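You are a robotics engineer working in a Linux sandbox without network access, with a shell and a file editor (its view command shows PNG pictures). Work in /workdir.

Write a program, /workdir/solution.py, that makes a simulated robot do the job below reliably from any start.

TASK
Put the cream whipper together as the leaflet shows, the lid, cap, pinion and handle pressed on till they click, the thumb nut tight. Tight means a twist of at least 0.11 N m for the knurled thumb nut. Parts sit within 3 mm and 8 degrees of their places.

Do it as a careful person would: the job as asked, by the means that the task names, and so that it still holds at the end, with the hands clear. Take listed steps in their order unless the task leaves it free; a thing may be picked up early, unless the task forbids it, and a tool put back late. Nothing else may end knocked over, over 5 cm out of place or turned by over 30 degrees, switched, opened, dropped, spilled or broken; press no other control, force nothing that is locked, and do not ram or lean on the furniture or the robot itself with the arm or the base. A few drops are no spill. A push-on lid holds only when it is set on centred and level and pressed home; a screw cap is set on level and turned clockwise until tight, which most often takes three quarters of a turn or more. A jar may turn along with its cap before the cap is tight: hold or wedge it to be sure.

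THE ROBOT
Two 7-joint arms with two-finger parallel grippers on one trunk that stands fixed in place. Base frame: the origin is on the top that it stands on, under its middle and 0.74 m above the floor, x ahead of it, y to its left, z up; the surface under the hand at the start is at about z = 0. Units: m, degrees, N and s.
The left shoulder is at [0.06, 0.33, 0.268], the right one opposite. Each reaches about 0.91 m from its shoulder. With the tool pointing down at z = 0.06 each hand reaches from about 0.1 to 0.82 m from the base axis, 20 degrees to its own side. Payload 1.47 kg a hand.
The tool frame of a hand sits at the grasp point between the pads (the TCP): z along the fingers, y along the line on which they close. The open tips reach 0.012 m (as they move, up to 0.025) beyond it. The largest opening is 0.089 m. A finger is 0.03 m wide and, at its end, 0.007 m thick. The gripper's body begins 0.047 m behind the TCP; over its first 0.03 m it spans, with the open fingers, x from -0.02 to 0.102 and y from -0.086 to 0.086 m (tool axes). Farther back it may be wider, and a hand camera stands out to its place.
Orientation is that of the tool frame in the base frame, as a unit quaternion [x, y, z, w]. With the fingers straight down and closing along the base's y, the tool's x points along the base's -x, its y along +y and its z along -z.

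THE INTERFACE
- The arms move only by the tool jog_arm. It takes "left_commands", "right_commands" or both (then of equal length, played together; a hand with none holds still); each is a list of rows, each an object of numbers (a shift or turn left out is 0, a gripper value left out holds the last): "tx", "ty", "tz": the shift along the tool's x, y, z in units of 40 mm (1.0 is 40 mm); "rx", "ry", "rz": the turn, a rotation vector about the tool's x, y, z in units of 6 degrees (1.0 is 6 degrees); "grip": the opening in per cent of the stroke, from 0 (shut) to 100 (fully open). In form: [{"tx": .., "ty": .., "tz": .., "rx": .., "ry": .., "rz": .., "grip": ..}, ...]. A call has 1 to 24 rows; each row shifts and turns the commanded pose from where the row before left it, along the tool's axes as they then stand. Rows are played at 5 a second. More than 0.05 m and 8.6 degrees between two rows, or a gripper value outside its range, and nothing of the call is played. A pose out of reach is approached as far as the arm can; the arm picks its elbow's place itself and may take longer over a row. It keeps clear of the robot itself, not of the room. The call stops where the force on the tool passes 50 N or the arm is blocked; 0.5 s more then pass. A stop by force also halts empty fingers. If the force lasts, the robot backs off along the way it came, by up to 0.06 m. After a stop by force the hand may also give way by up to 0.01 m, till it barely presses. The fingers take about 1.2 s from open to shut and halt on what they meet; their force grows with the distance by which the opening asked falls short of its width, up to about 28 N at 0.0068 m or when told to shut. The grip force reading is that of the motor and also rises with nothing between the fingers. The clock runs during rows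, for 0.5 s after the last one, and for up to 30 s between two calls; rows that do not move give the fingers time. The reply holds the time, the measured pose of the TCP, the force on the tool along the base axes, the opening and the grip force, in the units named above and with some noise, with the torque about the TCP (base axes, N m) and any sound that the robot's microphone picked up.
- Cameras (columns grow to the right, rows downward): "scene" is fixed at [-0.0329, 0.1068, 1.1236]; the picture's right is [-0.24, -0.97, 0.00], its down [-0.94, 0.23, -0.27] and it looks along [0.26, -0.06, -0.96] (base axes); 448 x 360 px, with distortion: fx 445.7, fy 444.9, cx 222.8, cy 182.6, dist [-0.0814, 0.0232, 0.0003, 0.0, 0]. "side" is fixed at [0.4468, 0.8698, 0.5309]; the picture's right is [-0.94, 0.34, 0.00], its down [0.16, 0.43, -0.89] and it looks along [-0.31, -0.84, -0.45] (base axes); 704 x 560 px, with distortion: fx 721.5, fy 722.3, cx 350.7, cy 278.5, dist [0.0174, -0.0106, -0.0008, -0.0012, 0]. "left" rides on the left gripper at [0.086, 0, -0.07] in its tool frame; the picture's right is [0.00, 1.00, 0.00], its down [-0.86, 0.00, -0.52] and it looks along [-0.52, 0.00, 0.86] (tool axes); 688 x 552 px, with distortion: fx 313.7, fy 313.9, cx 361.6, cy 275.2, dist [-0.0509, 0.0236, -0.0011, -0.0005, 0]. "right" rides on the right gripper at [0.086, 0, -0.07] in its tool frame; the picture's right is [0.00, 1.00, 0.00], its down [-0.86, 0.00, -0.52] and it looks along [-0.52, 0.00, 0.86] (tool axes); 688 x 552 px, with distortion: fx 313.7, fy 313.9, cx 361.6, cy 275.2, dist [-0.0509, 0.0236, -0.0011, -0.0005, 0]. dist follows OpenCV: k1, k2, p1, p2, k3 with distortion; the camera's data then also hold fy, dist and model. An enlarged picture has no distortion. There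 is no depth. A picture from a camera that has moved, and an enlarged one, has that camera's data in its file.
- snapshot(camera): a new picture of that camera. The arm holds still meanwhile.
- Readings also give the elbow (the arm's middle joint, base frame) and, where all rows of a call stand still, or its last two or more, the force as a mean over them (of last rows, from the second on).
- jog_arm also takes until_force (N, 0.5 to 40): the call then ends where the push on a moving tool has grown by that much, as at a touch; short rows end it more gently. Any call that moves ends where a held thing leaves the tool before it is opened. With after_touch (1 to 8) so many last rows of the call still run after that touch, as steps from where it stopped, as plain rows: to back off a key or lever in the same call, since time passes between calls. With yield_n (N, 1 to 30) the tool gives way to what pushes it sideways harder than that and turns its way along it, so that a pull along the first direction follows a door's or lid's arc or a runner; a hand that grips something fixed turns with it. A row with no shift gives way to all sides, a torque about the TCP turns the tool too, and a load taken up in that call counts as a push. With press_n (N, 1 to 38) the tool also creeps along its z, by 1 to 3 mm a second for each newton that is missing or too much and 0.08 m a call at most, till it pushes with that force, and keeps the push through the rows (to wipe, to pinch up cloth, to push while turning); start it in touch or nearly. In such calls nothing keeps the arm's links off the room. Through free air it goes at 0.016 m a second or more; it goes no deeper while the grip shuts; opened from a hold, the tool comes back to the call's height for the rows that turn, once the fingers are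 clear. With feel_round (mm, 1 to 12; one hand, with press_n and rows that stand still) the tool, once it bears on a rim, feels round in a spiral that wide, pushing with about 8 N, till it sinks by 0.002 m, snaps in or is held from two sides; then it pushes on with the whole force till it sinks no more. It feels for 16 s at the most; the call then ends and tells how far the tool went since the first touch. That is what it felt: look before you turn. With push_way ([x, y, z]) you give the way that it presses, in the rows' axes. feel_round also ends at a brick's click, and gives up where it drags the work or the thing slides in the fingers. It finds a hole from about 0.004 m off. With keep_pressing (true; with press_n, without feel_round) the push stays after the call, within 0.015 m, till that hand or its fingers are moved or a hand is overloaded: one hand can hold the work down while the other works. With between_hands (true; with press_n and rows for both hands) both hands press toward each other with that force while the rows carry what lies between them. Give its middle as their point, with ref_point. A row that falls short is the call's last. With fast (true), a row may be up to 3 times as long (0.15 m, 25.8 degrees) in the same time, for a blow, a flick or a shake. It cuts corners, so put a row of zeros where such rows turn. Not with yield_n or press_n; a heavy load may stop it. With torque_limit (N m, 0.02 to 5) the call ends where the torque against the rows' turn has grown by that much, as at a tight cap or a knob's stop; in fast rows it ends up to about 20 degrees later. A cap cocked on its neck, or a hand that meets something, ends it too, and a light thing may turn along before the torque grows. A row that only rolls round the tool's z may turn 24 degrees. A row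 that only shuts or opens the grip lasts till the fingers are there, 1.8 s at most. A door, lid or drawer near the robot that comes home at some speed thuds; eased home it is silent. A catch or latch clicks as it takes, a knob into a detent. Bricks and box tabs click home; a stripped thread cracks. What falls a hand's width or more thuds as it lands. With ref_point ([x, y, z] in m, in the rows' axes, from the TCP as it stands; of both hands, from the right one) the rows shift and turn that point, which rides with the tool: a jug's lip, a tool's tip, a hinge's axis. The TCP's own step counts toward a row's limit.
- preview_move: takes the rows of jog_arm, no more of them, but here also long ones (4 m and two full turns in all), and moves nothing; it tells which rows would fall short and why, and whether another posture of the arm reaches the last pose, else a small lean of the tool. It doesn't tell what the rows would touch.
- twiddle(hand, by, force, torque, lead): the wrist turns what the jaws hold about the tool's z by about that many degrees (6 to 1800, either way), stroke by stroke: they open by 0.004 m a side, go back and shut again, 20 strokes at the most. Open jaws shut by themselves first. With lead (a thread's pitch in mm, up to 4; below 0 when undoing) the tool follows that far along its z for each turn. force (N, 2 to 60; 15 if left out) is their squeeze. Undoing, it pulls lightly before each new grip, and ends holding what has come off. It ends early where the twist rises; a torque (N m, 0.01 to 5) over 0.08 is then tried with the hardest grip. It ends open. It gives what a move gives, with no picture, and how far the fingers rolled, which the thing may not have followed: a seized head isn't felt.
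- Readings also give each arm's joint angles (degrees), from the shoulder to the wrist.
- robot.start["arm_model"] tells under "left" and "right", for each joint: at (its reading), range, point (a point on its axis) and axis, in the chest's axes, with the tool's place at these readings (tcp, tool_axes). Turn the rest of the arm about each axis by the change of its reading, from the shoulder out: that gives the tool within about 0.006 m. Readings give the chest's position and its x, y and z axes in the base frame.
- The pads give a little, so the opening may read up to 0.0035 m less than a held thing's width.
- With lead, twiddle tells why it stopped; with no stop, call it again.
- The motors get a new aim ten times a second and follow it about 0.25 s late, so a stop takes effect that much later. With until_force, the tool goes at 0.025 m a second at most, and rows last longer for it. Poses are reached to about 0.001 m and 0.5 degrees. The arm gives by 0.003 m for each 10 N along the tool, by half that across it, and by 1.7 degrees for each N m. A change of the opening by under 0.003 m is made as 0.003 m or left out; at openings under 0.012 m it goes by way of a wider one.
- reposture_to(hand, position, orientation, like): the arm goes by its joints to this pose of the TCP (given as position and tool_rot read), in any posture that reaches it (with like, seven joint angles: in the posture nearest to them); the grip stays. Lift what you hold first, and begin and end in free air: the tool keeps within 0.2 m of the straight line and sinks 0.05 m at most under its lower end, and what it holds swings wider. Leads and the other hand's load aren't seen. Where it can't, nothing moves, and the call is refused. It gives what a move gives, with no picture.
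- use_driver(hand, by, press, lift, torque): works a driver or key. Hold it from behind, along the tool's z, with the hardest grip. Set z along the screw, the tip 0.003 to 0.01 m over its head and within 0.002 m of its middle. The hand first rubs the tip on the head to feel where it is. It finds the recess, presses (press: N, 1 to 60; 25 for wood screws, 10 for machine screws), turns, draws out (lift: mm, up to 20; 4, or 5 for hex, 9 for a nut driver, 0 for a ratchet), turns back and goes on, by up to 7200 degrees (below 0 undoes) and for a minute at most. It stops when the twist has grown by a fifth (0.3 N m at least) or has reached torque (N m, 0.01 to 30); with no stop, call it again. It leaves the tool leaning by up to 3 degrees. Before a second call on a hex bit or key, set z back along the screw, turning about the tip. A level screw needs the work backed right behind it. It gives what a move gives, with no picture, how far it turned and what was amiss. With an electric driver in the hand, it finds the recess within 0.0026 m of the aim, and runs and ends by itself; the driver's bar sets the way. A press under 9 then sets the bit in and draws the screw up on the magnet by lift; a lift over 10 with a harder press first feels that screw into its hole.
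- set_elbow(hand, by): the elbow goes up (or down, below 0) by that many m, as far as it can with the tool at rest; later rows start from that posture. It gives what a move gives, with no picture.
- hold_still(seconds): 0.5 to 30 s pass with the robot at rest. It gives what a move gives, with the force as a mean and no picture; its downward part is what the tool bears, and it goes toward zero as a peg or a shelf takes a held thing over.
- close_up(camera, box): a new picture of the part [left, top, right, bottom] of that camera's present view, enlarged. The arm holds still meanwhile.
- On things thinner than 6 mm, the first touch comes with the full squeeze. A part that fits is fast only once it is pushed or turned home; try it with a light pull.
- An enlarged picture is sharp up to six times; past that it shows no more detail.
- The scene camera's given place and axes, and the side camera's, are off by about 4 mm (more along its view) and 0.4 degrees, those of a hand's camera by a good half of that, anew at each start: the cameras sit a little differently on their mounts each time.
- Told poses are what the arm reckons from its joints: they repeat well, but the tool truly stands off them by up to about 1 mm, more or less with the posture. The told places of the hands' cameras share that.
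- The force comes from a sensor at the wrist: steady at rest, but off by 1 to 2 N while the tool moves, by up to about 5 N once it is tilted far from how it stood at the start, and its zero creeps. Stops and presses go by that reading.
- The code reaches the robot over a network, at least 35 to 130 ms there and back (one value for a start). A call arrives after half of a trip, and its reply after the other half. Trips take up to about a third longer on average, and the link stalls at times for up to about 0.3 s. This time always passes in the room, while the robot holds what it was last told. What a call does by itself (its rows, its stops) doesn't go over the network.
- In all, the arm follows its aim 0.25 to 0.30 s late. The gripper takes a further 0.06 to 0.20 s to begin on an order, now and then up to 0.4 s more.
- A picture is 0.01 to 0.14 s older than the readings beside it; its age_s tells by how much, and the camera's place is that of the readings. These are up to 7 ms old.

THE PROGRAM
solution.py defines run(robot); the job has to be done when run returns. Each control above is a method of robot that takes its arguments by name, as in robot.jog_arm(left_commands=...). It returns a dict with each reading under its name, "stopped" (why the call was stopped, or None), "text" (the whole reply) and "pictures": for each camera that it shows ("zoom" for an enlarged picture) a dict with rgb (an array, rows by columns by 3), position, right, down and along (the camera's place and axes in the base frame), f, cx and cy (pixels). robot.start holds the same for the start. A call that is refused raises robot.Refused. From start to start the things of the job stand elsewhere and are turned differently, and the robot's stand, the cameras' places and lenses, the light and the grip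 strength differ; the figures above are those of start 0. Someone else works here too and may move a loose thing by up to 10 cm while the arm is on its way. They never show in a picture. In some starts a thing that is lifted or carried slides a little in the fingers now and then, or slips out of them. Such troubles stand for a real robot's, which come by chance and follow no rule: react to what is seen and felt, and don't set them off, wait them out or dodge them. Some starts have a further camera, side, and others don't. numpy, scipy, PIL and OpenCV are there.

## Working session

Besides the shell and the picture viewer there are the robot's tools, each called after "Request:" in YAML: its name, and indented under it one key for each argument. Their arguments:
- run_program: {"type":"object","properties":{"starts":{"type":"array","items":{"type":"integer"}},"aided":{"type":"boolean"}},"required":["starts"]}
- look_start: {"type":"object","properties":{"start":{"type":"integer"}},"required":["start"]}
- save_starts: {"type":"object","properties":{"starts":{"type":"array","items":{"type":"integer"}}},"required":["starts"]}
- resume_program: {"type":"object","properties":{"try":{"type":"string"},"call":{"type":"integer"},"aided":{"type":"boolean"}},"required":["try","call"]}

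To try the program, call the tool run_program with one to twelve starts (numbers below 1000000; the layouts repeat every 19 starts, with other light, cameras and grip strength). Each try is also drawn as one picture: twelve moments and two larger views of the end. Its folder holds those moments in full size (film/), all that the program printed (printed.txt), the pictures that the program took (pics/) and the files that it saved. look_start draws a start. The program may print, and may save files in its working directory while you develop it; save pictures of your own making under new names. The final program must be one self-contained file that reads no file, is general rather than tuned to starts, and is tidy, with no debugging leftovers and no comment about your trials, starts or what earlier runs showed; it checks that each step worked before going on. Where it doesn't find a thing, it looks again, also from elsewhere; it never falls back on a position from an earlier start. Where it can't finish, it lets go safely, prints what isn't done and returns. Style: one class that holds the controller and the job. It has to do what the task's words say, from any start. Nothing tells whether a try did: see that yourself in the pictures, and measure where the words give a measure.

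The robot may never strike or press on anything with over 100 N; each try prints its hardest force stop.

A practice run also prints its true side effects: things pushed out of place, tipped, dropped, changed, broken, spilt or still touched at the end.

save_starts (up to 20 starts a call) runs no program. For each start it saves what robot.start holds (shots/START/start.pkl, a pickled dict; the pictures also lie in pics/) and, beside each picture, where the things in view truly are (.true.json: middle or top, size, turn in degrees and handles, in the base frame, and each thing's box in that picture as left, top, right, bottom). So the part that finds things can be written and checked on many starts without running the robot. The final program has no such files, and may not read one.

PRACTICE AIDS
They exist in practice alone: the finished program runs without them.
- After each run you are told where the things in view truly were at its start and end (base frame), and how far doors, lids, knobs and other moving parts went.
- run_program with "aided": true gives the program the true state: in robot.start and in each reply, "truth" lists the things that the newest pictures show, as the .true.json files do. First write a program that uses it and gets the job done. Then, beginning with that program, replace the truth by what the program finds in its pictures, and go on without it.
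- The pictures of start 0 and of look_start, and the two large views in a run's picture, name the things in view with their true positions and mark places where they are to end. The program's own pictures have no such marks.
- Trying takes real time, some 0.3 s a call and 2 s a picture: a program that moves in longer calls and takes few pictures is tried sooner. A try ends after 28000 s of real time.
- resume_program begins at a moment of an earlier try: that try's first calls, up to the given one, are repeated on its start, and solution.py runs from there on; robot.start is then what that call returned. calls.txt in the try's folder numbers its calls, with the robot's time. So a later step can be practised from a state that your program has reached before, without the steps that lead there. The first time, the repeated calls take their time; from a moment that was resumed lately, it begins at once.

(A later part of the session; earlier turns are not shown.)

```bash
cd /workdir && cat src/b_geom.py src/c_fit.py
```

```text
    # ------------------------------------------------------------------ geometry

    @staticmethod
    def pose(place=(0, 0, 0), yaw=0.0, pitch=0.0):
        """The pose at a place, pitched about its y and then turned about the vertical (degrees)."""
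        T = np.eye(4)
        T[:3, :3] = Rotation.from_euler('ZY', [yaw, pitch], degrees=True).as_matrix()
        T[:3, 3] = place
        return T

    @staticmethod
    def put(T, points):
        return np.asarray(points) @ T[:3, :3].T + T[:3, 3]

    @staticmethod
    def shifted(T, by):
        T = T.copy()
        T[:3, 3] += by
        return T

    @staticmethod
    def yaw(T):
        return np.degrees(np.arctan2(-T[0, 1], T[1, 1]))

    @staticmethod
    def lean(T):
        return np.degrees(np.arccos(np.clip(T[2, 2], -1, 1)))

    @staticmethod
    def unit(v):
        return v / np.maximum(np.linalg.norm(v, axis=-1, keepdims=True), 1e-12)

    @staticmethod
    def box_gap(points, middle, half):
        d = np.abs(points - middle) - half
        return np.linalg.norm(np.maximum(d, 0), axis=-1) + np.minimum(d.max(axis=-1), 0)

    @staticmethod
    def tip(opening):
        """How far the fingertips reach beyond the TCP."""
        return np.interp(opening, [0, .01, .02, .03, .05, .07, .089],
                         [.0245, .0252, .0254, .025, .0232, .019, .0125])

    def hand_boxes(self, opening):
        """The gripper as boxes (middles, half sizes) in the tool frame."""
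        w, t = opening * 500, self.tip(opening) * 1000
        spans = [(-30, 34, -53, 53, -147, -42), (-58, -30, -18, 18, -116, -70),
                 (68, 112, -16, 16, -98, -56), (34, 75, -6, 6, -126, -80),
                 (-40, 40, -42, 42, -270, -147)]
        for x, y0, y1, z0, z1 in [(15.5, w, w + 7, t - 12, t), (15.5, w, w + 15, t - 48, t - 12),
                                  (13, w + 3, w + 28, t - 62, t - 40),
                                  (8, w + 10, 55 + .75 * w, -85, t - 56)]:
            spans += [(-x, x, y0, y1, z0, z1), (-x, x, -y1, -y0, z0, z1)]
        spans = np.array(spans).reshape(-1, 3, 2) / 1000
        return spans.mean(2), np.diff(spans, axis=2)[..., 0] / 2

    @staticmethod
    @functools.lru_cache(None)
    def section(profile):
        """The inside of a profile as a mask, by tenths of a mm of radius and height."""
        corners = np.array(profile) * 10
        corners[corners[:, 0] == 0, 0] = -9
        mask = np.zeros(corners.max(0).astype(int)[::-1] + 4, np.uint8)
        cv2.fillPoly(mask, [(corners * 16).round().astype(np.int32)], 1, shift=4)
        mask[0] = 0
        return cv2.erode(mask, np.ones((5, 5))).T > 0

    def inside(self, name, points):
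        """Which points (mm, in the part's frame) lie within the opaque body of a part."""
        hit = np.zeros(points.shape[:-1], bool)
        for x, y, profile in self.TURNED[name][name in self.CLEAR:]:
            mask = self.section(profile)
            at = np.hypot(points[..., 0] - x, points[..., 1] - y), points[..., 2]
            hit |= mask[tuple(np.clip(v * 10 + .5, 0, n - 1).astype(int) for v, n in zip(at, mask.shape))]
        for middle, half, edge in self.BLOCKS.get(name, ()):
            hit |= self.box_gap(points, middle, np.subtract(half, edge)) < edge - .15
        return hit

    def contours(self, name, eye, step):
        """Points and tangents (mm, part's frame) of the creases and silhouettes seen from eye."""
        points, tangents = [], []

        def line(a, b):
            n = int(np.linalg.norm(b - a) / step)
            if n > 1:
                points.append(a + np.outer((np.arange(n) + .5) / n, b - a))
                tangents.append(np.tile(self.unit(b - a), (n, 1)))

        for x, y, profile in self.TURNED[name]:
            o = np.array(profile, float)
            ways = self.unit(o - np.roll(o, 1, 0))
            for (r, z), before, after in zip(o, ways, np.roll(ways, -1, 0)):
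                a = np.linspace(0, 2 * np.pi, int(max(16, 6.3 * r / step)), endpoint=False)
                out = (eye[0] - x) * np.cos(a) + (eye[1] - y) * np.sin(a) - r
                facing = [out * dz - (eye[2] - z) * dr > 0 for dr, dz in (before, after)]
                a = a[((before @ after < .85) | (facing[0] != facing[1])) & (r > 0)]
                points.append(np.c_[x + r * np.cos(a), y + r * np.sin(a), z + 0 * a])
                tangents.append(np.c_[-np.sin(a), np.cos(a), 0 * a])
            bearing, reach = np.arctan2(eye[1] - y, eye[0] - x), np.hypot(eye[0] - x, eye[1] - y)
            for (r0, z0), (r1, z1) in zip(o, o[1:]):
                grazing = (r0 + (r1 - r0) * (eye[2] - z0) / max(z1 - z0, 1e-6)) / reach
                if z1 > z0 and abs(grazing) < 1:
                    for a in bearing + np.arccos(grazing) * np.array([1, -1]):
                        line(*(np.array([x + r * np.cos(a), y + r * np.sin(a), z])
                               for r, z in ((r0, z0), (r1, z1))))
        for middle, half, edge in self.BLOCKS.get(name, ()):
            core = np.subtract(half, edge)
            for axis in np.eye(3):
                for signs in np.unique(np.array(list(np.ndindex(2, 2, 2))) * 2 * (1 - axis) - (1 - axis), axis=0):
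                    at = middle + signs * core
                    out = self.unit(np.cross(axis, eye - at))
                    out *= np.sign(out @ signs)
                    if (out * signs >= 0).all():
                        line(at + out * edge - axis * core, at + out * edge + axis * core)
        return np.vstack(points), np.vstack(tangents)

    # ------------------------------------------------------------------ measuring parts in pictures

    @staticmethod
    def project(pic, points):
        """Pixels and depths of base-frame points."""
        local = (np.asarray(points) - pic['eye'][:3, 3]) @ pic['eye'][:3, :3]
        depth = local[..., 2]
        x, y = (local[..., i] / np.maximum(depth, 1e-3) for i in (0, 1))
        k1, k2, p1, p2 = pic.get('dist', np.zeros(4))[:4]
        rr = np.minimum(x * x + y * y, 3)
        gain = 1 + k1 * rr + k2 * rr * rr
        u = x * gain + 2 * p1 * x * y + p2 * (rr + 2 * x * x)
        v = y * gain + 2 * p2 * x * y + p1 * (rr + 2 * y * y)
        return np.stack([pic['f'] * u + pic['cx'], pic.get('fy', pic['f']) * v + pic['cy']], -1), depth

    @staticmethod
    def sample(image, pixels):
        flat = pixels.reshape(-1, 2).astype(np.float32)
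        flat = np.vstack([flat, np.zeros((-len(flat) % 1000, 2), np.float32)]).reshape(-1, 1000, 2)
        values = cv2.remap(image, flat, None, cv2.INTER_LINEAR).reshape(flat.size // 2, -1)
        return values[:pixels.size // 2].reshape(pixels.shape[:-1] + (-1,))

    @staticmethod
    def gradients(pic, blur):
        """Per pixel: edge energy, and its two components by doubled edge angle."""
        if blur not in pic:
            tones = np.log(pic['rgb'].astype(np.float32) + 25)
            grey = tones.mean(2, keepdims=True)
            tones = cv2.GaussianBlur(grey + 1.5 * (tones - grey), (0, 0), blur)
            gx, gy = (cv2.Sobel(tones, cv2.CV_32F, *d) * (blur / 8) for d in ((1, 0), (0, 1)))
            xx, yy, xy = (gx * gx).mean(2), (gy * gy).mean(2), (gx * gy).mean(2)
            pic[blur] = np.dstack([xx + yy, xx - yy, 2 * xy])
        return pic[blur]

    def hidden(self, pic, points, things):
        """Which points the picture can't show, for its border, the gripper or the given parts."""
        pixels, depth = self.project(pic, points)
        size = np.array(pic['rgb'].shape[1::-1])
        lost = (depth < .02) | (pixels < 6).any(-1) | (pixels > size - 7).any(-1)
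        ways = self.unit(pic['eye'][:3, 3] - points)
        along = np.r_[.4, .8, 1.4, 2, 3, 4, 6, 8, np.arange(10, 60, 3), np.arange(60, 130, 5)] / 1000
        rays = points[:, None] + ways[:, None] * along[:, None]
        for name, T in things:
            lost |= self.inside(name, self.put(np.linalg.inv(T), rays) * 1000).any(1)
        if 'tool' in pic:
            back = np.linalg.inv(pic['tool'])
            eye = self.put(back, pic['eye'][:3, 3])
            way = self.put(back, points) - eye
            way[np.abs(way) < 1e-9] = 1e-9
            middles, halves = self.hand_boxes(pic['opening'])
            for i in [0, *range(5, len(middles))]:
                a, b = (middles[i] - halves[i] - eye) / way, (middles[i] + halves[i] - eye) / way
                lost |= np.minimum(a, b).max(1) < np.minimum(np.maximum(a, b).min(1), 1)
        return lost

    def outline(self, pic, things, others, count=450):
        """The visible edge points and tangents of parts that belong together, in the base frame."""
        reach = max(self.radius(name) for name, _ in things)
        points, tangents = [], []
        for name, T in things:
            eye = self.put(np.linalg.inv(T), pic['eye'][:3, 3]) * 1000
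            p, t = self.contours(name, eye, max(.4, reach * 18000 / count))
            points.append(self.put(T, p / 1000))
            tangents.append(t @ T[:3, :3].T)
        points, tangents = np.vstack(points), np.vstack(tangents)
        seen = ~self.hidden(pic, points, [*things, *others])
        return points[seen], tangents[seen]

    def radius(self, name):
        sizes = [r + np.hypot(x, y) for x, y, profile in self.TURNED[name] for r, _ in profile]
        return max(sizes + [max(half[:2]) for _, half, _ in self.BLOCKS.get(name, ())]) / 1000

    def height(self, name):
        tops = [z for *_, profile in self.TURNED[name] for _, z in profile]
        return max(tops + [m[2] + half[2] for m, half, _ in self.BLOCKS.get(name, ())]) / 1000

    def middle(self, name, T):
        return self.put(T, [0, 0, self.height(name) / 2])

    def in_picture(self, pic, points, tangents):
        """Pixels of edge points and the edges' normals there."""
        pixels = self.project(pic, points)[0]
        way = self.unit(self.project(pic, points + tangents * 1e-4)[0] - pixels)
        return pixels, way[..., ::-1] * [1, -1]

    def agreement(self, pic, pixels, normals, blur):
        """How well the picture's edges run along the given ones: 1 at best, 0 by chance."""
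        g = self.sample(self.gradients(pic, blur), pixels)
        nx, ny = normals[..., 0], normals[..., 1]
        return (g[..., 1] * (nx * nx - ny * ny) + g[..., 2] * 2 * nx * ny) / (g[..., 0] + .02 ** 2)

    def search(self, pic, things, others, span, turns=(0,), axes=None):
        """The shift (within span, along two axes) and turn about the vertical that match best."""
        axes = np.eye(3)[:2] if axes is None else axes
        centre = self.middle(*things[0])
        per_m = pic['f'] / self.project(pic, centre)[1]
        blur = float(np.clip(round(span * per_m / 14), 1.5, 5))
        steps = np.arange(-span, span + 1e-9, 1.2 * blur / per_m)
        shifts = np.stack(np.meshgrid(steps, steps), -1).reshape(-1, 2) @ axes
        best = (-1, np.eye(4))
        for turn in turns:
            move = self.pose(centre, turn) @ self.pose(-centre)
            points, tangents = self.outline(pic, [(n, move @ T) for n, T in things], others, 200)
            if len(points) > 15:
                normals = self.in_picture(pic, points, tangents)[1]
                pixels = self.project(pic, points + shifts[:, None])[0]
                scores = self.agreement(pic, pixels, normals, blur).mean(1)
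                if scores.max() > best[0]:
                    best = (scores.max(), self.shifted(move, shifts[scores.argmax()]))
        return best[1]

    def edge_offsets(self, pic, pixels, normals, reach):
        """For each edge point: how far off the picture's edge lies (px), and how clear it is."""
        steps = np.arange(-reach - 1, reach + 1.1, .5)
        g = self.sample(self.gradients(pic, 1.5 if reach > 4 else 1.0),
                        pixels[:, None] + normals[:, None] * steps[:, None])
        nx, ny = normals[:, :1], normals[:, 1:]
        across = np.sqrt(np.maximum(g[..., 1] * (nx * nx - ny * ny) + g[..., 2] * 2 * nx * ny, 0))
        left, here, right = across[:, :-2], across[:, 1:-1], across[:, 2:]
        clear = here ** 2 / (g[:, 1:-1, 0] + .015 ** 2) * (here > left) * (here >= right)
        clear *= here > .25 * across.max(1, keepdims=True)
        i = np.arange(len(g)), (clear * here ** .3 * np.exp(-(steps[1:-1] / reach) ** 2)).argmax(1)
        bend = np.minimum(left[i] - 2 * here[i] + right[i], -1e-9)
        return steps[1:-1][i[1]] + np.clip(.25 * (left[i] - right[i]) / bend, -.5, .5), clear[i]

    def refine(self, pic, things, others, slack, prior=None, frame=None):
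        """Fits the edges of parts that move as one. slack is the likely error of the prior pose of
        the first: mm along and degrees about the frame's axes. Gives that pose and the share of
        the edges that was found."""
        frame = np.eye(3) if frame is None else frame
        name, T = things[0]
        prior = T if prior is None else prior
        riders = [(n, np.linalg.inv(T) @ own) for n, own in things]
        slack = np.maximum(np.r_[np.array(slack[:3]) / 1000, np.radians(slack[3:])], 1e-7)
        for reach in (9, 7, 5, 4, 3, 3):
            points, tangents = self.outline(pic, [(n, T @ own) for n, own in riders], others)
            if len(points) < 20:
                return T, 0.0
            pixels, normals = self.in_picture(pic, points, tangents)
            offsets, clear = self.edge_offsets(pic, pixels, normals, reach)
            centre = self.middle(name, T)
            nudges = [*frame.T, *(np.cross(axis, points - centre) for axis in frame.T)]
            slopes = np.stack([((self.project(pic, points + 1e-5 * d)[0] - pixels) * normals).sum(1)
                               for d in nudges], 1) / 1e-5 * slack
            drift = np.r_[(centre - self.middle(name, prior)) @ frame,
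                          Rotation.from_matrix(T[:3, :3] @ prior[:3, :3].T).as_rotvec() @ frame] / slack
            step = np.zeros(6)
            for _ in range(4):
                miss = offsets - slopes @ step
                weights = clear / (1 + (miss / (reach / 3)) ** 2) ** 2 * 60 / len(points)
                step = np.linalg.solve(slopes.T * weights @ slopes + np.eye(6),
                                       slopes.T * weights @ offsets - drift)
            move = self.pose(centre + frame @ (step * slack)[:3])
            move[:3, :3] = Rotation.from_rotvec(frame @ (step * slack)[3:]).as_matrix()
            T = move @ self.pose(-centre) @ T
        return T, float((clear * (np.abs(miss) < 2)).mean())
```

```bash
cd /workdir && cat src/d_plan.py src/e_move.py
```

```text
    # ------------------------------------------------------------------ reach and clearance

    def skin(self, name):
        """Points spread over a part's surface, in its own frame."""
        points = []
        for x, y, profile in self.TURNED[name]:
            o = np.array(profile, float)
            for a, b in zip(o, o[1:]):
                for r, z in np.linspace(a, b, int(np.linalg.norm(b - a) / 6) + 2):
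                    turn = np.linspace(0, 2 * np.pi, int(r * 1.1) + 4, endpoint=False)
                    points.append(np.c_[x + r * np.cos(turn), y + r * np.sin(turn), z + 0 * turn])
        for middle, half, _ in self.BLOCKS.get(name, ()):
            grid = np.meshgrid(*(np.linspace(-h, h, int(h / 3) + 2) for h in half))
            points.append(np.stack(grid, -1).reshape(-1, 3) + middle)
        return np.unique(np.vstack(points).round(1), axis=0) / 1000

    def obstacles(self, skip=()):
        """Balls (x, y, z, radius) over all that stands on the table, the robot's fixed parts too."""
        balls = [(x, y, .097, .018) for x in np.arange(-.1, .07, .02) for y in (-.015, .015)]
        balls += [(-.005 - .26 * z, 0, .11 + z, .026) for z in np.arange(0, .7, .025)]
        balls += [(0, 0, .02, .06)]
        for arm in self.arms.values():
            x, y = arm['point'][0, :2]
            balls += [(x, y, z, .05) for z in np.arange(.03, .22, .03)]
            balls += [(x + .057 * np.cos(a), y + .057 * np.sin(a), .004, .008) for a in np.arange(0, 6.3, .2)]
            balls += [(x - .075, y, .035, .035)]
        points = [self.put(T, self.skins[name]) for name, T in self.parts.items() if name not in skip]
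        return np.vstack([balls, *self.scenery.values(), *(np.c_[p, np.zeros(len(p))] for p in points)])

    def idle_arm(self, hand):
        """Balls over the room that the robot keeps free round a parked arm."""
        x, y = self.arms[hand]['point'][0, :2]
        return [(x, y, z, r) for z, r in ((.05, .08), (.15, .09), (.27, .135), (.38, .1), (.48, .09), (.57, .09))]

    def hand_gap(self, T, opening, balls):
        """The gripper's clearance at a pose; its body counts 6 mm bigger than it is."""
        middles, halves = self.hand_boxes(opening)
        padding = np.where(np.isin(np.arange(len(middles)), (5, 6, 7, 8)), 0, .006)
        floor = self.put(T, middles)[:, 2] - halves @ np.abs(T[2, :3]) - padding
        gap = (floor + (padding == 0) * .02).min()
        local = (balls[:, :3] - T[:3, 3]) @ T[:3, :3]
        near = self.box_gap(local, (.027, 0, -.122), (.085, .09, .148)) < balls[:, 3] + .025
        if near.any():
            gaps = self.box_gap(local[near, None], middles, halves) - padding - balls[near, 3:]
            gap = min(gap, gaps.min())
        return min(gap, .02)

    def load_gap(self, name, T, balls):
        """The clearance of a carried part, taken as a cylinder."""
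        local = (balls[:, :3] - T[:3, 3]) @ T[:3, :3]
        half = self.height(name) / 2
        d = np.c_[np.hypot(local[:, 0], local[:, 1]) - self.radius(name), np.abs(local[:, 2] - half) - half]
        return (np.linalg.norm(np.maximum(d, 0), axis=1) - balls[:, 3]).min()

    def chain(self, hand, q):
        """Joint places, joint axes and tool poses for rows of joint angles."""
        arm = self.arms[hand]
        R, t = np.tile(np.eye(3), (len(q), 1, 1)), np.zeros((len(q), 3))
        places, axes = [], []
        for point, axis, turn in zip(arm['point'], self.unit(arm['axis']), np.radians(q - arm['at']).T):
            places.append(R @ point + t)
            axes.append(R @ axis)
            R = R @ Rotation.from_rotvec(turn[:, None] * axis).as_matrix()
            t = places[-1] - R @ point
        T = np.tile(np.eye(4), (len(q), 1, 1))
        T[:, :3, :3], T[:, :3, 3] = R, t
        return np.stack(places, 1), np.stack(axes, 1), T @ arm['tool']

    def solve(self, hand, q, targets, rounds, free=np.ones(7)):
        """Joint angles near q that reach the targets, and which of them do."""
        for _ in range(rounds):
            places, axes, T = self.chain(hand, q)
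            turn = Rotation.from_matrix(targets[..., :3, :3] @ T[:, :3, :3].transpose(0, 2, 1)).as_rotvec()
            miss = np.c_[targets[..., :3, 3] - T[:, :3, 3], .2 * turn]
            J = np.concatenate([np.cross(axes, T[:, None, :3, 3] - places), .2 * axes], 2) * free[:, None]
            step = J @ np.linalg.solve(J.transpose(0, 2, 1) @ J + 1e-4 * np.eye(6), miss[..., None])
            step = np.degrees(step[..., 0])
            q = q + step * np.minimum(1, 25 / (np.abs(step).max(1, keepdims=True) + 1e-9))
        return q, np.linalg.norm(miss, axis=1) < .001

    def arm_balls(self, hand, q):
        """Balls over the shoulder (0-2), upper arm (3-5), elbow (6-7), forearm (8-11) and wrist."""
        places, axes, T = self.chain(hand, q)
        shoulder, top, elbow, wrist = (places[:, i] for i in (1, 2, 3, 5))
        back = axes[:, 4] * np.sign(((elbow - wrist) * axes[:, 4]).sum(1, keepdims=True))
        centres = ([shoulder + k * axes[:, 1] for k in (-.045, 0, .045)]
                   + [shoulder + k * (top - shoulder) for k in (.25, .5, .75)]
                   + [elbow + k * axes[:, 3] for k in (-.035, .035)]
                   + [wrist + k * back for k in (.28, .21, .14, .07)]
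                   + [wrist + k * axes[:, 5] for k in (-.025, .025)] + [T[:, :3, 3] - .22 * T[:, :3, 2]])
        return np.stack(centres, 1), np.array([.055] * 8 + [.045] * 7), T

    def arm_gap(self, hand, q, opening, balls):
        """For rows of joint angles: the clearance of the arm from itself and from the balls."""
        centres, radii, T = self.arm_balls(hand, q)
        apart = np.linalg.norm(centres[:, 10:, None] - centres[:, None, :5], axis=-1)
        gaps = [(apart - radii[10:, None] - radii[:5]).min((1, 2))]
        local = (centres[:, :11] - T[:, None, :3, 3]) @ T[:, :3, :3]
        gaps.append((self.box_gap(local[:, :, None], *self.hand_boxes(opening)) - radii[:11, None]).min((1, 2)))
        moving = centres[:, 5:]
        gaps.append((moving[..., 2] - radii[5:] - .02).min(1))
        balls = balls[balls[:, 2] + balls[:, 3] > moving[..., 2].min() - .09]
        balls = np.vstack([balls[balls[:, 3] > 0], balls[balls[:, 3] == 0][::9] + [0, 0, 0, .015]])
        if len(balls):
            squares = (moving ** 2).sum(-1)[..., None] + (balls[:, :3] ** 2).sum(1) - 2 * moving @ balls[:, :3].T
            gaps.append((np.sqrt(np.abs(squares)) - radii[5:, None] - balls[:, 3]).min((1, 2)))
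        return np.min(gaps, 0)

    def postures(self, hand, path, opening, balls):
        """The best joint angles at the path's first pose from which the arm can follow all of it,
        with their cost; None if there are none."""
        arm, end = self.arms[hand], path[-1]
        sign = arm['axis'][0, 2]
        wrist = end[:3, 3] - .2 * end[:3, 2] - arm['point'][0]
        bearing = np.degrees(np.arctan2(wrist[1], wrist[0]))
        seeds = np.array([(bearing - .9 * swivel, -25, swivel, 130, roll, -70 if roll else 70, 0)
                          for swivel in (0, 15, -15, 35, -35, 60, -60, 90, -90) for roll in (0, 150, -150)], float)
        seeds[:, 0:5:2] *= sign
        R = self.chain(hand, seeds)[2][:, :3, :3].transpose(0, 2, 1) @ end[:3, :3]
        seeds[:, 6] = -sign * np.degrees(np.arctan2(R[:, 1, 0] - R[:, 0, 1], R[:, 0, 0] + R[:, 1, 1]))
        seeds[:, 6] *= -sign * np.sign(arm['axis'][6] @ arm['tool'][:3, 2])
        q, fine = self.solve(hand, seeds, end, 18, np.array([1, 1, 0, 1, 1, 1, 1]))
        q[:, 0::2] = (q[:, 0::2] + 180) % 360 - 180
        cost = np.abs(q[:, 2]) / 100 + np.abs(q[:, 4]) / 300
        room, gap = np.full(len(q), 25.0), np.full(len(q), .03)
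        for T in path[::-1]:
            q, reached = self.solve(hand, q, T, 5)
            room = np.minimum(room, np.minimum(q - arm['range'][:, 0], arm['range'][:, 1] - q).min(1))
            room = np.minimum(room, q[:, 3] - 25)
            fine &= reached & (room > 3)
            if not fine.any():
                return None
            q, cost, room, gap, fine = (a[fine] for a in (q, cost, room, gap, fine))
            gap = np.minimum(gap, self.arm_gap(hand, q, opening, balls))
            fine = gap > 0
        cost = np.where(fine, cost + (25 - room) / 25 + (.03 - gap) * 40, np.inf)
        return (q[cost.argmin()], cost.min()) if fine.any() else None

    def way_in(self, T, back):
        """The poses from travelling height down to T; the last stretch runs along the fingers."""
        hover = self.shifted(T, -back * T[:3, 2])
        rise = max(self.travel_height() - hover[2, 3], 0)
        return [self.shifted(hover, (0, 0, rise)), self.shifted(hover, (0, 0, rise / 2)), hover,
                self.shifted(T, -back * T[:3, 2] * .6), self.shifted(T, -back * T[:3, 2] * .3), T]

    def travel_height(self):
        tallest = max([.13] + [T[2, 3] + self.height(name) for name, T in self.parts.items()])
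        hang = .03
        if self.held:
            hang = max(hang, self.put(self.held[2], self.skins[self.held[1]])[:, 2].max())
        return tallest + hang + .05

    def ranked(self, options, balls):
        """Yields those options that are clear and in reach, the best first. An option is a dict
        with hand, tool, opening, back (the length of the approach) and cost."""
        waiting = [(o['cost'], i, 0, o) for i, o in enumerate(options)]
        heapq.heapify(waiting)
        around = {hand: np.vstack([balls, self.idle_arm(self.other(hand))]) for hand in self.HANDS}
        while waiting:
            cost, i, stage, o = heapq.heappop(waiting)
            balls = around[o['hand']]
            if stage == 0:
                o['path'] = self.way_in(o['tool'], o['back'])
                gap = .02
                for T in o['path'][::-1]:
                    gap = min(gap, self.hand_gap(T, o['opening'], balls))
                    if 'load' in o:
                        gap = min(gap, self.load_gap(o['load'][0], T @ o['load'][1], balls))
                    if gap < .002:
                        break
                else:
                    heapq.heappush(waiting, (cost + max(.012 - gap, 0) * 120, i, 1, o))
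            elif stage == 1:
                found = self.postures(o['hand'], o['path'], o['opening'], balls)
                if found:
                    o['joints'] = found[0]
                    heapq.heappush(waiting, (cost + found[1], i, 2, o))
            else:
                yield o

    def tool_pose(self, place, yaw, tilt=0.0):
        """The tool with its camera side toward yaw, leaning away from that side by tilt degrees."""
        return self.pose(place, yaw, -tilt) @ np.diag([1.0, -1, -1, 1])

    # ------------------------------------------------------------------ moving

    def call(self, control, **arguments):
        reply = getattr(self.robot, control)(**arguments)
        self.state.update(reply)
        return reply

    def tool(self, hand):
        T = self.pose(self.state[hand + '_position'])
        T[:3, :3] = Rotation.from_quat(self.state[hand + '_tool_rot']).as_matrix()
        return T

    def opening(self, hand):
        return self.state[hand + '_grip_width']

    def apart(self, A, B):
        """The distance and the angle between two poses."""
        turn = Rotation.from_matrix(A[:3, :3].T @ B[:3, :3]).magnitude()
        return np.linalg.norm(A[:3, 3] - B[:3, 3]), np.degrees(turn)

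    def rows(self, A, B, step, turn=8.0):
        """The rows of a straight move from A to B."""
        way, angle = self.apart(A, B)
        count = int(max(way / step, angle / turn)) + 1
        spin = Rotation.from_matrix(A[:3, :3].T @ B[:3, :3]).as_rotvec() / count
        shift = (B[:3, 3] - A[:3, 3]) @ A[:3, :3] / count
        return [dict(zip(('tx', 'ty', 'tz', 'rx', 'ry', 'rz'),
                         np.r_[Rotation.from_rotvec(-i * spin).apply(shift) / .04, np.degrees(spin) / 6].tolist()))
                for i in range(count)]

    def jog(self, hand, rows, **options):
        for i in range(0, len(rows), 24):
            reply = self.call('jog_arm', **{hand + '_commands': rows[i:i + 24]}, **options)
            if reply['stopped']:
                break
        return reply

    def move(self, hand, T, step=.035, **options):
        """Goes straight to T; tells whether it got there."""
        reply = self.jog(hand, self.rows(self.aims[hand], T, step), **options)
        way, angle = self.apart(self.tool(hand), T)
        there = not reply['stopped'] and way < .004 and angle < 2
        self.aims[hand] = T if there else self.tool(hand)
        return there

    def grip(self, hand, opening):
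        return self.jog(hand, [{'grip': float(np.clip(opening / self.STROKE * 100, 0, 100))}])

    def in_reach(self, hand, path):
        poses = [self.aims[hand], *path]
        rows = [self.rows(A, B, 9, 999)[0] for A, B in zip(poses, poses[1:])]
        return 'short' not in self.robot.preview_move(**{hand + '_commands': rows})['text']

    def swing_is_clear(self, hand, start, end, balls):
        """Whether the hand and its load clear everything while the joints go from start to end."""
        steps = int(np.abs(end - start).max() / 5) + 3
        for T in self.chain(hand, np.linspace(start, end, steps))[2]:
            if self.hand_gap(T, self.opening(hand), balls[balls[:, 3] < .018]) < .012:
                return False
            if self.held and self.held[0] == hand and self.load_gap(self.held[1], T @ self.held[2], balls) < .012:
                return False
        return True

    def travel(self, hand, T, joints):
        """Rises, goes by the joints to a posture over T, and comes down to T."""
        balls, here = self.obstacles(), self.aims[hand]
        now = np.array([self.state[hand + '_joint angles']])
        for level in self.travel_height() + np.array([0, .05, .1, .16, .22]):
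            over = [self.shifted(P, (0, 0, max(level - P[2, 3], 0))) for P in (here, T)]
            start, end = self.solve(hand, np.vstack([now, joints]), np.array(over), 8)[0]
            if self.swing_is_clear(hand, start, end, balls):
                break
        if over[0][2, 3] > here[2, 3] + .003:
            self.move(hand, over[0])
        try:
            reply = self.call('reposture_to', hand=hand, position=over[1][:3, 3].tolist(), like=end.tolist(),
                              orientation=Rotation.from_matrix(over[1][:3, :3]).as_quat().tolist())
        except self.robot.Refused:
            return False
        there = not reply['stopped'] and self.apart(self.tool(hand), over[1])[0] < .004
        self.aims[hand] = over[1] if there else self.tool(hand)
        return there and (over[1][2, 3] < T[2, 3] + .003 or self.move(hand, T))

    def park(self, hand):
        """Takes an arm out to its own side."""
        side = np.sign(self.arms[hand]['point'][0, 1])
        joints = np.array([-75.0, -5, 0, 105, 0, 85, 0])
        T = self.chain(hand, joints[None])[2][0]
        if self.apart(self.tool(hand), T)[0] > .02 and not self.travel(hand, T, joints):
            self.move(hand, self.shifted(self.aims[hand], (0, side * .05, .05)))

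    def approach(self, options, balls=None):
        """Takes a hand to the hovering pose of the best option that the arm can really follow."""
        balls = self.obstacles() if balls is None else balls
        tried = []
        for o in self.ranked(options, balls):
            hand = o['hand']
            alike = [other for other in tried if other['hand'] == hand]
            if len(alike) > 5 or any(d < .02 and a < 25 for d, a in (self.apart(o['tool'], t['tool']) for t in alike)):
                continue
            tried.append(o)
            self.park(self.other(hand))
            if self.travel(hand, o['path'][0], o['joints']) and self.in_reach(hand, o['path'][2::3]):
                if not (self.held and self.held[0] == hand) and abs(self.opening(hand) - o['opening']) > .002:
                    self.grip(hand, o['opening'])
                if self.move(hand, o['path'][2]):
                    return o
        return None

    def other(self, hand):
        return self.HANDS[hand == 'left']

    # ------------------------------------------------------------------ pictures

    def camera_pose(self, pic):
        T = self.pose(pic['position'])
        T[:3, :3] = Rotation.from_matrix(np.c_[pic['right'], pic['down'], pic['along']]).as_matrix()
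        return T

    def prepared(self, camera, pic):
        """The picture with its camera's corrected pose and, of a hand's camera, the tool's pose."""
        pic = dict(pic, eye=self.camera_pose(pic))
        if camera in self.HANDS:
            pic.update(tool=pic['eye'] @ np.linalg.inv(self.mounts[camera]), opening=self.opening(camera),
                       eye=pic['eye'] @ self.corrections[camera])
        return pic

    def snapshot(self, camera):
        return self.prepared(camera, self.call('snapshot', camera=camera)['pictures'][camera])

    def close_up(self, hand, things, margin):
        """An enlarged picture of the given parts with a margin round them."""
        lens = dict(self.lenses[hand], eye=self.tool(hand) @ self.mounts[hand] @ self.corrections[hand])
        pixels, depth = self.project(lens, np.vstack([self.put(T, self.skins[name]) for name, T in things]))
        size = np.array(lens['rgb'].shape[1::-1])
        pad = (margin * lens['f'] / np.maximum(depth, .05))[:, None]
        low, high = np.clip((pixels - pad).min(0), 0, size), np.clip((pixels + pad).max(0), 0, size)
        half = size / 2 * np.clip(((high - low) / size).max(), 1 / 5.5, .98)
        centre = np.clip((low + high) / 2, half, size - half)
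        box = np.r_[centre - half, centre + half].round().astype(int).tolist()
        return self.prepared(hand, self.call('close_up', camera=hand, box=box)['pictures']['zoom'])
```

```bash
cd /workdir && cat src/f_find.py src/f_look.py
```

```text
    # ------------------------------------------------------------------ finding things

    def uncovered(self, pic, skip=()):
        """The pixels that show neither the robot nor a known thing."""
        clear = np.ones(pic['rgb'].shape[:2], np.uint8)
        balls = self.obstacles(skip)
        if self.held:
            points = self.put(self.where(self.held[1]), self.skins[self.held[1]])
            balls = np.vstack([balls, np.c_[points, np.zeros(len(points))]])
        pixels, depth = self.project(pic, balls[:, :3])
        sizes = (balls[:, 3] + .006) * pic['f'] / np.maximum(depth, .03)
        for pixel, size in zip(pixels[depth > .03].clip(-3000, 3000), sizes[depth > .03]):
            cv2.circle(clear, pixel.round().astype(int).tolist(), int(size + .5), 0, -1)
        if 'tool' in pic:
            middles, halves = self.hand_boxes(pic['opening'])
            signs = np.array(list(itertools.product((-1, 1), repeat=3)))
            for i in [0, *range(5, len(middles))]:
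                pixels, depth = self.project(pic, self.put(pic['tool'], middles[i] + signs * (halves[i] + .001)))
                if (depth > .01).sum() > 3:
                    cv2.fillConvexPoly(clear, cv2.convexHull(pixels[depth > .01].astype(np.int32)), 0)
        return clear.astype(np.float32)

    def from_above(self, pic, image, level):
        """An image of the picture's size laid out over the table's cells, as seen at a height."""
        pixels, depth = self.project(pic, self.cells + [0, 0, level])
        pixels[depth < .03] = -9
        return cv2.remap(image, pixels.astype(np.float32), None, cv2.INTER_LINEAR)

    def tones(self, pic):
        """Per pixel: log brightness, red over green and yellow over blue."""
        logs = np.log(cv2.GaussianBlur(pic['rgb'], (0, 0), .7).astype(np.float32) + 8)
        return logs @ np.float32([[1 / 3, 1, .5], [1 / 3, -1, .5], [1 / 3, 0, -1]])

    def against_table(self, pic, clear):
        """The tones of a wide picture less those of the table, whose brightness varies."""
        tones = self.tones(pic)
        table = self.from_above(pic, tones, 0)[self.from_above(pic, clear, 0) > .99]
        table = np.median(table if len(table) else tones.reshape(-1, 3), axis=0)
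        filled = np.where(clear > 0, tones[..., 0], table[0])
        tones[..., 0] -= cv2.medianBlur((filled * 45).astype(np.uint8), 101) / 45
        tones[..., 1:] -= table[1:]
        return tones

    def coloured(self, name, tones):
        """From 0 to 1, how well tones go with a thing's colour."""
        low, high = np.float32(self.LOOKS[name][1:]).T
        return np.clip(np.minimum(tones - low, high - tones) / np.float32([.15, .04, .06]) + .5, 0, 1).prod(-1)

    def patches(self, pic, tones, clear, name):
        """The best few spots of a thing's colour and size, as (score, name, place)."""
        level, inner, outer = np.array(self.LOOKS[name][0]) / 1000
        seen = self.from_above(pic, clear, level)
        match = self.from_above(pic, self.coloured(name, tones) * clear, level)
        span = np.arange(-int((1.3 * outer + .014) / self.CELL), int((1.3 * outer + .014) / self.CELL) + 1)
        r = np.hypot(span, span[:, None]) * self.CELL
        means = []
        for kernel in ((r >= inner) & (r <= outer), (r < inner - .006) | (r > 1.1 * outer + .006) & (r <= r[0].min())):
            kernel = np.float32(kernel / kernel.sum())
            total, share = (cv2.filter2D(a, -1, kernel, borderType=cv2.BORDER_CONSTANT) for a in (match, seen))
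            means.append(total / np.maximum(share, .3 if name == 'bowl' else .6))
        small = name in self.SMALL
        score, found = means[0] - means[1] * (1 + small), []
        while score.max() > .2 + .3 * small and len(found) < 4:
            place = self.cells[np.unravel_index(score.argmax(), score.shape)]
            found.append((score.max(), name, place))
            score[np.linalg.norm(self.cells - place, axis=-1) < outer + .015] = 0
        return found

    def resting(self, name, place, lean):
        """The pose of a part that rests on the table at that lean, with its middle over a place."""
        T = self.pose(place, 0, lean) @ self.pose((0, 0, -self.height(name) / 2))
        return self.shifted(T, (0, 0, -self.put(T, self.skins[name])[:, 2].min()))

    def identify(self, pic, wide, tones, names, place):
        """Which of the named things lies about there: (score, name, pose)."""
        best = (0, None, None)
        for name in names:
            guide = None
            if name in ('pinion', 'handle'):
                own = self.tones(pic)
                mask = self.coloured(name, own - np.median(own[::8, ::8], axis=(0, 1)))
                guide = {key: value for key, value in pic.items() if isinstance(key, str)}
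                guide['rgb'] = np.dstack([60 + 60 * mask] * 3)
            for unusual, lean in enumerate(self.RESTS.get(name, (0,))):
                period = 360 if 0 < lean < 180 else self.PERIODS.get(name, 0)
                T, share = self.fit(pic, [(name, self.resting(name, place, lean))], .006 + self.radius(name) / 3,
                                    [5, 5, 2, .1, .1, 8 * (period > 0)], range(0, period, 10) or (0,), guide=guide)
                points = self.put(T, self.skins[name])
                points = points[~self.hidden(wide, points, [(name, T)])]
                if len(points):
                    colour = self.coloured(name, self.sample(tones, self.project(wide, points)[0])).mean()
                    self.note('identify', pic, [(name, T)], share, colour)
                    best = max(best, (share * min(1, .6 + colour) * (.85 if unusual else 1), name, T), key=lambda b: b[0])
        return best

    def scan(self, camera, wide, near=None):
        """Goes through the spots in a wide picture that nothing known explains (near a place, if
        given), and notes the things that close-ups show there."""
        loose = [name for name in self.LOOKS if name not in self.built and name not in (self.held or ())[1:2]]
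        clear = self.uncovered(wide)
        tones = self.against_table(wide, clear)
        spots = [spot for name in loose for spot in self.patches(wide, tones, clear, name)]
        if 'jar' not in self.parts:
            spots += [(0, 'jar', place) for _, name, place in spots if name == 'nut']
        checked = []
        for score, name, place in sorted(spots, key=lambda s: (s[1] in self.SMALL, -s[0])):
            small = name in self.SMALL
            pixel = self.project(wide, place + [0, 0, self.LOOKS[name][0][0] / 1000])[0]
            if (near is not None and np.linalg.norm(place[:2] - near[:2]) > .17
                    or small and self.sample(clear, pixel)[0] < .5
                    or any(np.linalg.norm(place - p) < r for p, r in checked)):
                continue
            pic = self.close_up(camera, [(name, self.resting(name, place, 0))], .022)
            names = [n for n in loose if n in self.SMALL] if small else [name]
            print('spot', name, place, round(score, 2))
            score, name, T = self.identify(pic, wide, tones, names, place)
            print('  ->', name, round(score, 2))
            if score > .35:
                self.parts[name] = T
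                clear = self.uncovered(wide)
            if score > .35 or small:
                checked.append((place, .02))

    def find_leaflet(self, pics):
        """Puts the leaning leaflet, found by its bright border, among the scenery."""
        def sheet(across, up):
            return np.c_[(up - .5) * .193, across * .21, up * .265]

        along, up = np.linspace(-.95, .95, 12), np.linspace(.05, .7, 8)
        inner, outer = (np.vstack([sheet(along, np.full(12, d / .33)) * [1, 1, d > 0],
                                   sheet(np.full(8, d / .21 - 1), up), sheet(np.full(8, 1 - d / .21), up)])
                        for d in (.008, -.008))
        places = np.stack(np.meshgrid(np.arange(.35, .85, .008), np.arange(-.5, .6, .008), [0]), -1).reshape(-1, 1, 3)
        images = []
        for pic in pics:
            bright = self.tones(pic)[..., 0]
            images.append(np.dstack([cv2.dilate(bright, np.ones((3, 3))), self.uncovered(pic)]))
        best = (0, None)
        for yaw in range(-36, 37, 3):
            score = 0
            for pic, image in zip(pics, images):
                a, b = (self.sample(image, self.project(pic, places + self.put(self.pose(yaw=yaw), p))[0])
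                        for p in (inner, outer))
                score += (np.clip(a[..., 0] - b[..., 0], -.4, .4) * (a[..., 1] + b[..., 1] > 1.99)).sum(1)
            if score.max() > best[0]:
                best = score.max(), self.pose(places[score.argmax(), 0], yaw)
        print('leaflet', best[0], best[1][:2, 3], self.yaw(best[1]))
        if best[0] < 6:
            return False
        across, up = (a.ravel() for a in np.meshgrid(np.linspace(-1, 1, 25), np.linspace(0, 1, 19)))
        points = self.put(best[1], sheet(across, up))
        self.scenery['leaflet'] = np.c_[points, np.full(len(points), .014)]
        return True

    # ------------------------------------------------------------------ keeping track of the parts

    def where(self, name):
        if self.held and self.held[1] == name:
            return self.tool(self.held[0]) @ self.held[2]
        return self.parts[name]

    def in_view(self, skip):
        """The parts other than those given, with their poses."""
        names = [*self.parts, *(self.held[1:2] if self.held else ())]
        return [(name, self.where(name)) for name in names if name not in skip]

    def fit(self, pic, things, span, slack, turns=(0,), frame=None, guide=None):
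        """Searches round the given poses (in the guide picture, if there is one) and fits the edges.
        Gives the first part's pose and the share of the edges that was found."""
        others = self.in_view([name for name, _ in things])
        move = self.search(guide or pic, things, others, span, turns, None if frame is None else frame.T[::2])
        prior = None if frame is None else things[0][1]
        return self.refine(pic, [(name, move @ T) for name, T in things], others, slack, prior, frame)

    def measure(self, hand, name, span=.005):
        """Measures anew a part that rests on the table; tells whether it is still about there."""
        T = self.parts[name]
        turned = name in self.PERIODS or self.lean(T) > 20
        pic = self.close_up(hand, [(name, T)], span + .004)
        T, share = self.fit(pic, [(name, T)], span, [5, 5, .3, .1, .1, 8 * turned], (-8, 0, 8) if turned else (0,))
        self.note('measure', pic, [(name, T)], share)
        if share > .3:
            self.parts[name] = T
        return share > .3

    def measure_whipper(self, hand, span=.005):
        """Measures anew the parts that are put together so far, as one thing."""
        lead = 'lid' if 'lid' in self.built else 'jar'
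        names = [name for name in (lead, 'ring') if name in self.built]
        things = [(name, self.parts[name]) for name in names]
        pic = self.close_up(hand, things, span + .002)
        turned = lead == 'lid'
        T, share = self.fit(pic, things, span, [5, 5, .7, .2, .2, 8 * turned], (-8, -4, 0, 4, 8) if turned else (0,))
        move = T @ np.linalg.inv(self.parts[lead])
        self.note('whipper', pic, [(n, move @ P) for n, P in things], share)
        if share > .25:
            self.parts.update({name: move @ self.parts[name] for name in self.built})
        return share > .25

    def measure_load(self):
        """Measures how the carried part lies in the fingers."""
        hand, name, own = self.held
        pic = self.close_up(hand, [(name, self.where(name))], .008)
        slack = [2, .4, 2, .7, 4, 1.5 * (name in self.PERIODS)]
        T, share = self.fit(pic, [(name, pic['tool'] @ own)], .003, slack, frame=pic['tool'][:3, :3])
        self.note('load', pic, [(name, T)], share)
        if share > .3:
            self.held = hand, name, np.linalg.inv(pic['tool']) @ T
        return share > .3

    def calibrate(self, hand):
        """Finds how a hand's camera sits on its mount, from views of one big part all round."""
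        base = self.arms[hand]['point'][0, :2]
        for name in sorted(('lid', 'ring'), key=lambda n: abs(np.linalg.norm(self.parts[n][:2, 3] - base) - .35)):
            slopes, places = [], []
            for height, yaws in ((.26, (0, 120, 240)), (.14, (240, 120, 0))):
                for yaw in yaws:
                    place = (*self.parts[name][:2, 3], height)
                    if not self.approach([dict(hand=hand, tool=self.tool_pose(place, yaw + off), opening=self.STROKE,
                                               back=0, cost=abs(off) / 30) for off in range(-45, 46, 15)]):
                        continue
                    pic = self.close_up(hand, [(name, self.parts[name])], .012)
                    T, share = self.fit(pic, [(name, self.parts[name])], .008, [8, 8, 8, .3, .3, 5 * (name == 'lid')])
                    self.note('calibrate', pic, [(name, T)], share)
                    if share > .5:
                        axes, ray = pic['eye'][:3, :3], T[:3, 3] - pic['eye'][:3, 3]
                        slopes.append(np.c_[axes * .003, np.cross(axes.T, ray).T * .006, -np.eye(3)[:, :2]])
                        places.append(T[:3, 3] - self.parts[name][:3, 3] * [1, 1, 0])
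            if len(places) < 5:
                continue
            A, b = np.vstack(slopes), -np.hstack(places)
            x = np.linalg.solve(A.T @ A + np.eye(8) * .0002 ** 2, A.T @ b)
            print('calibration', hand, x[:3] * 3, np.degrees(x[3:6] * .006), ((A @ x - b) * 1000).round(2))
            if np.abs(A @ x - b).max() < .001:
                correction = self.pose(x[:3] * .003)
                correction[:3, :3] = Rotation.from_rotvec(x[3:6] * .006).as_matrix()
                self.corrections[hand] = self.corrections[hand] @ correction
                return True
        return False
```

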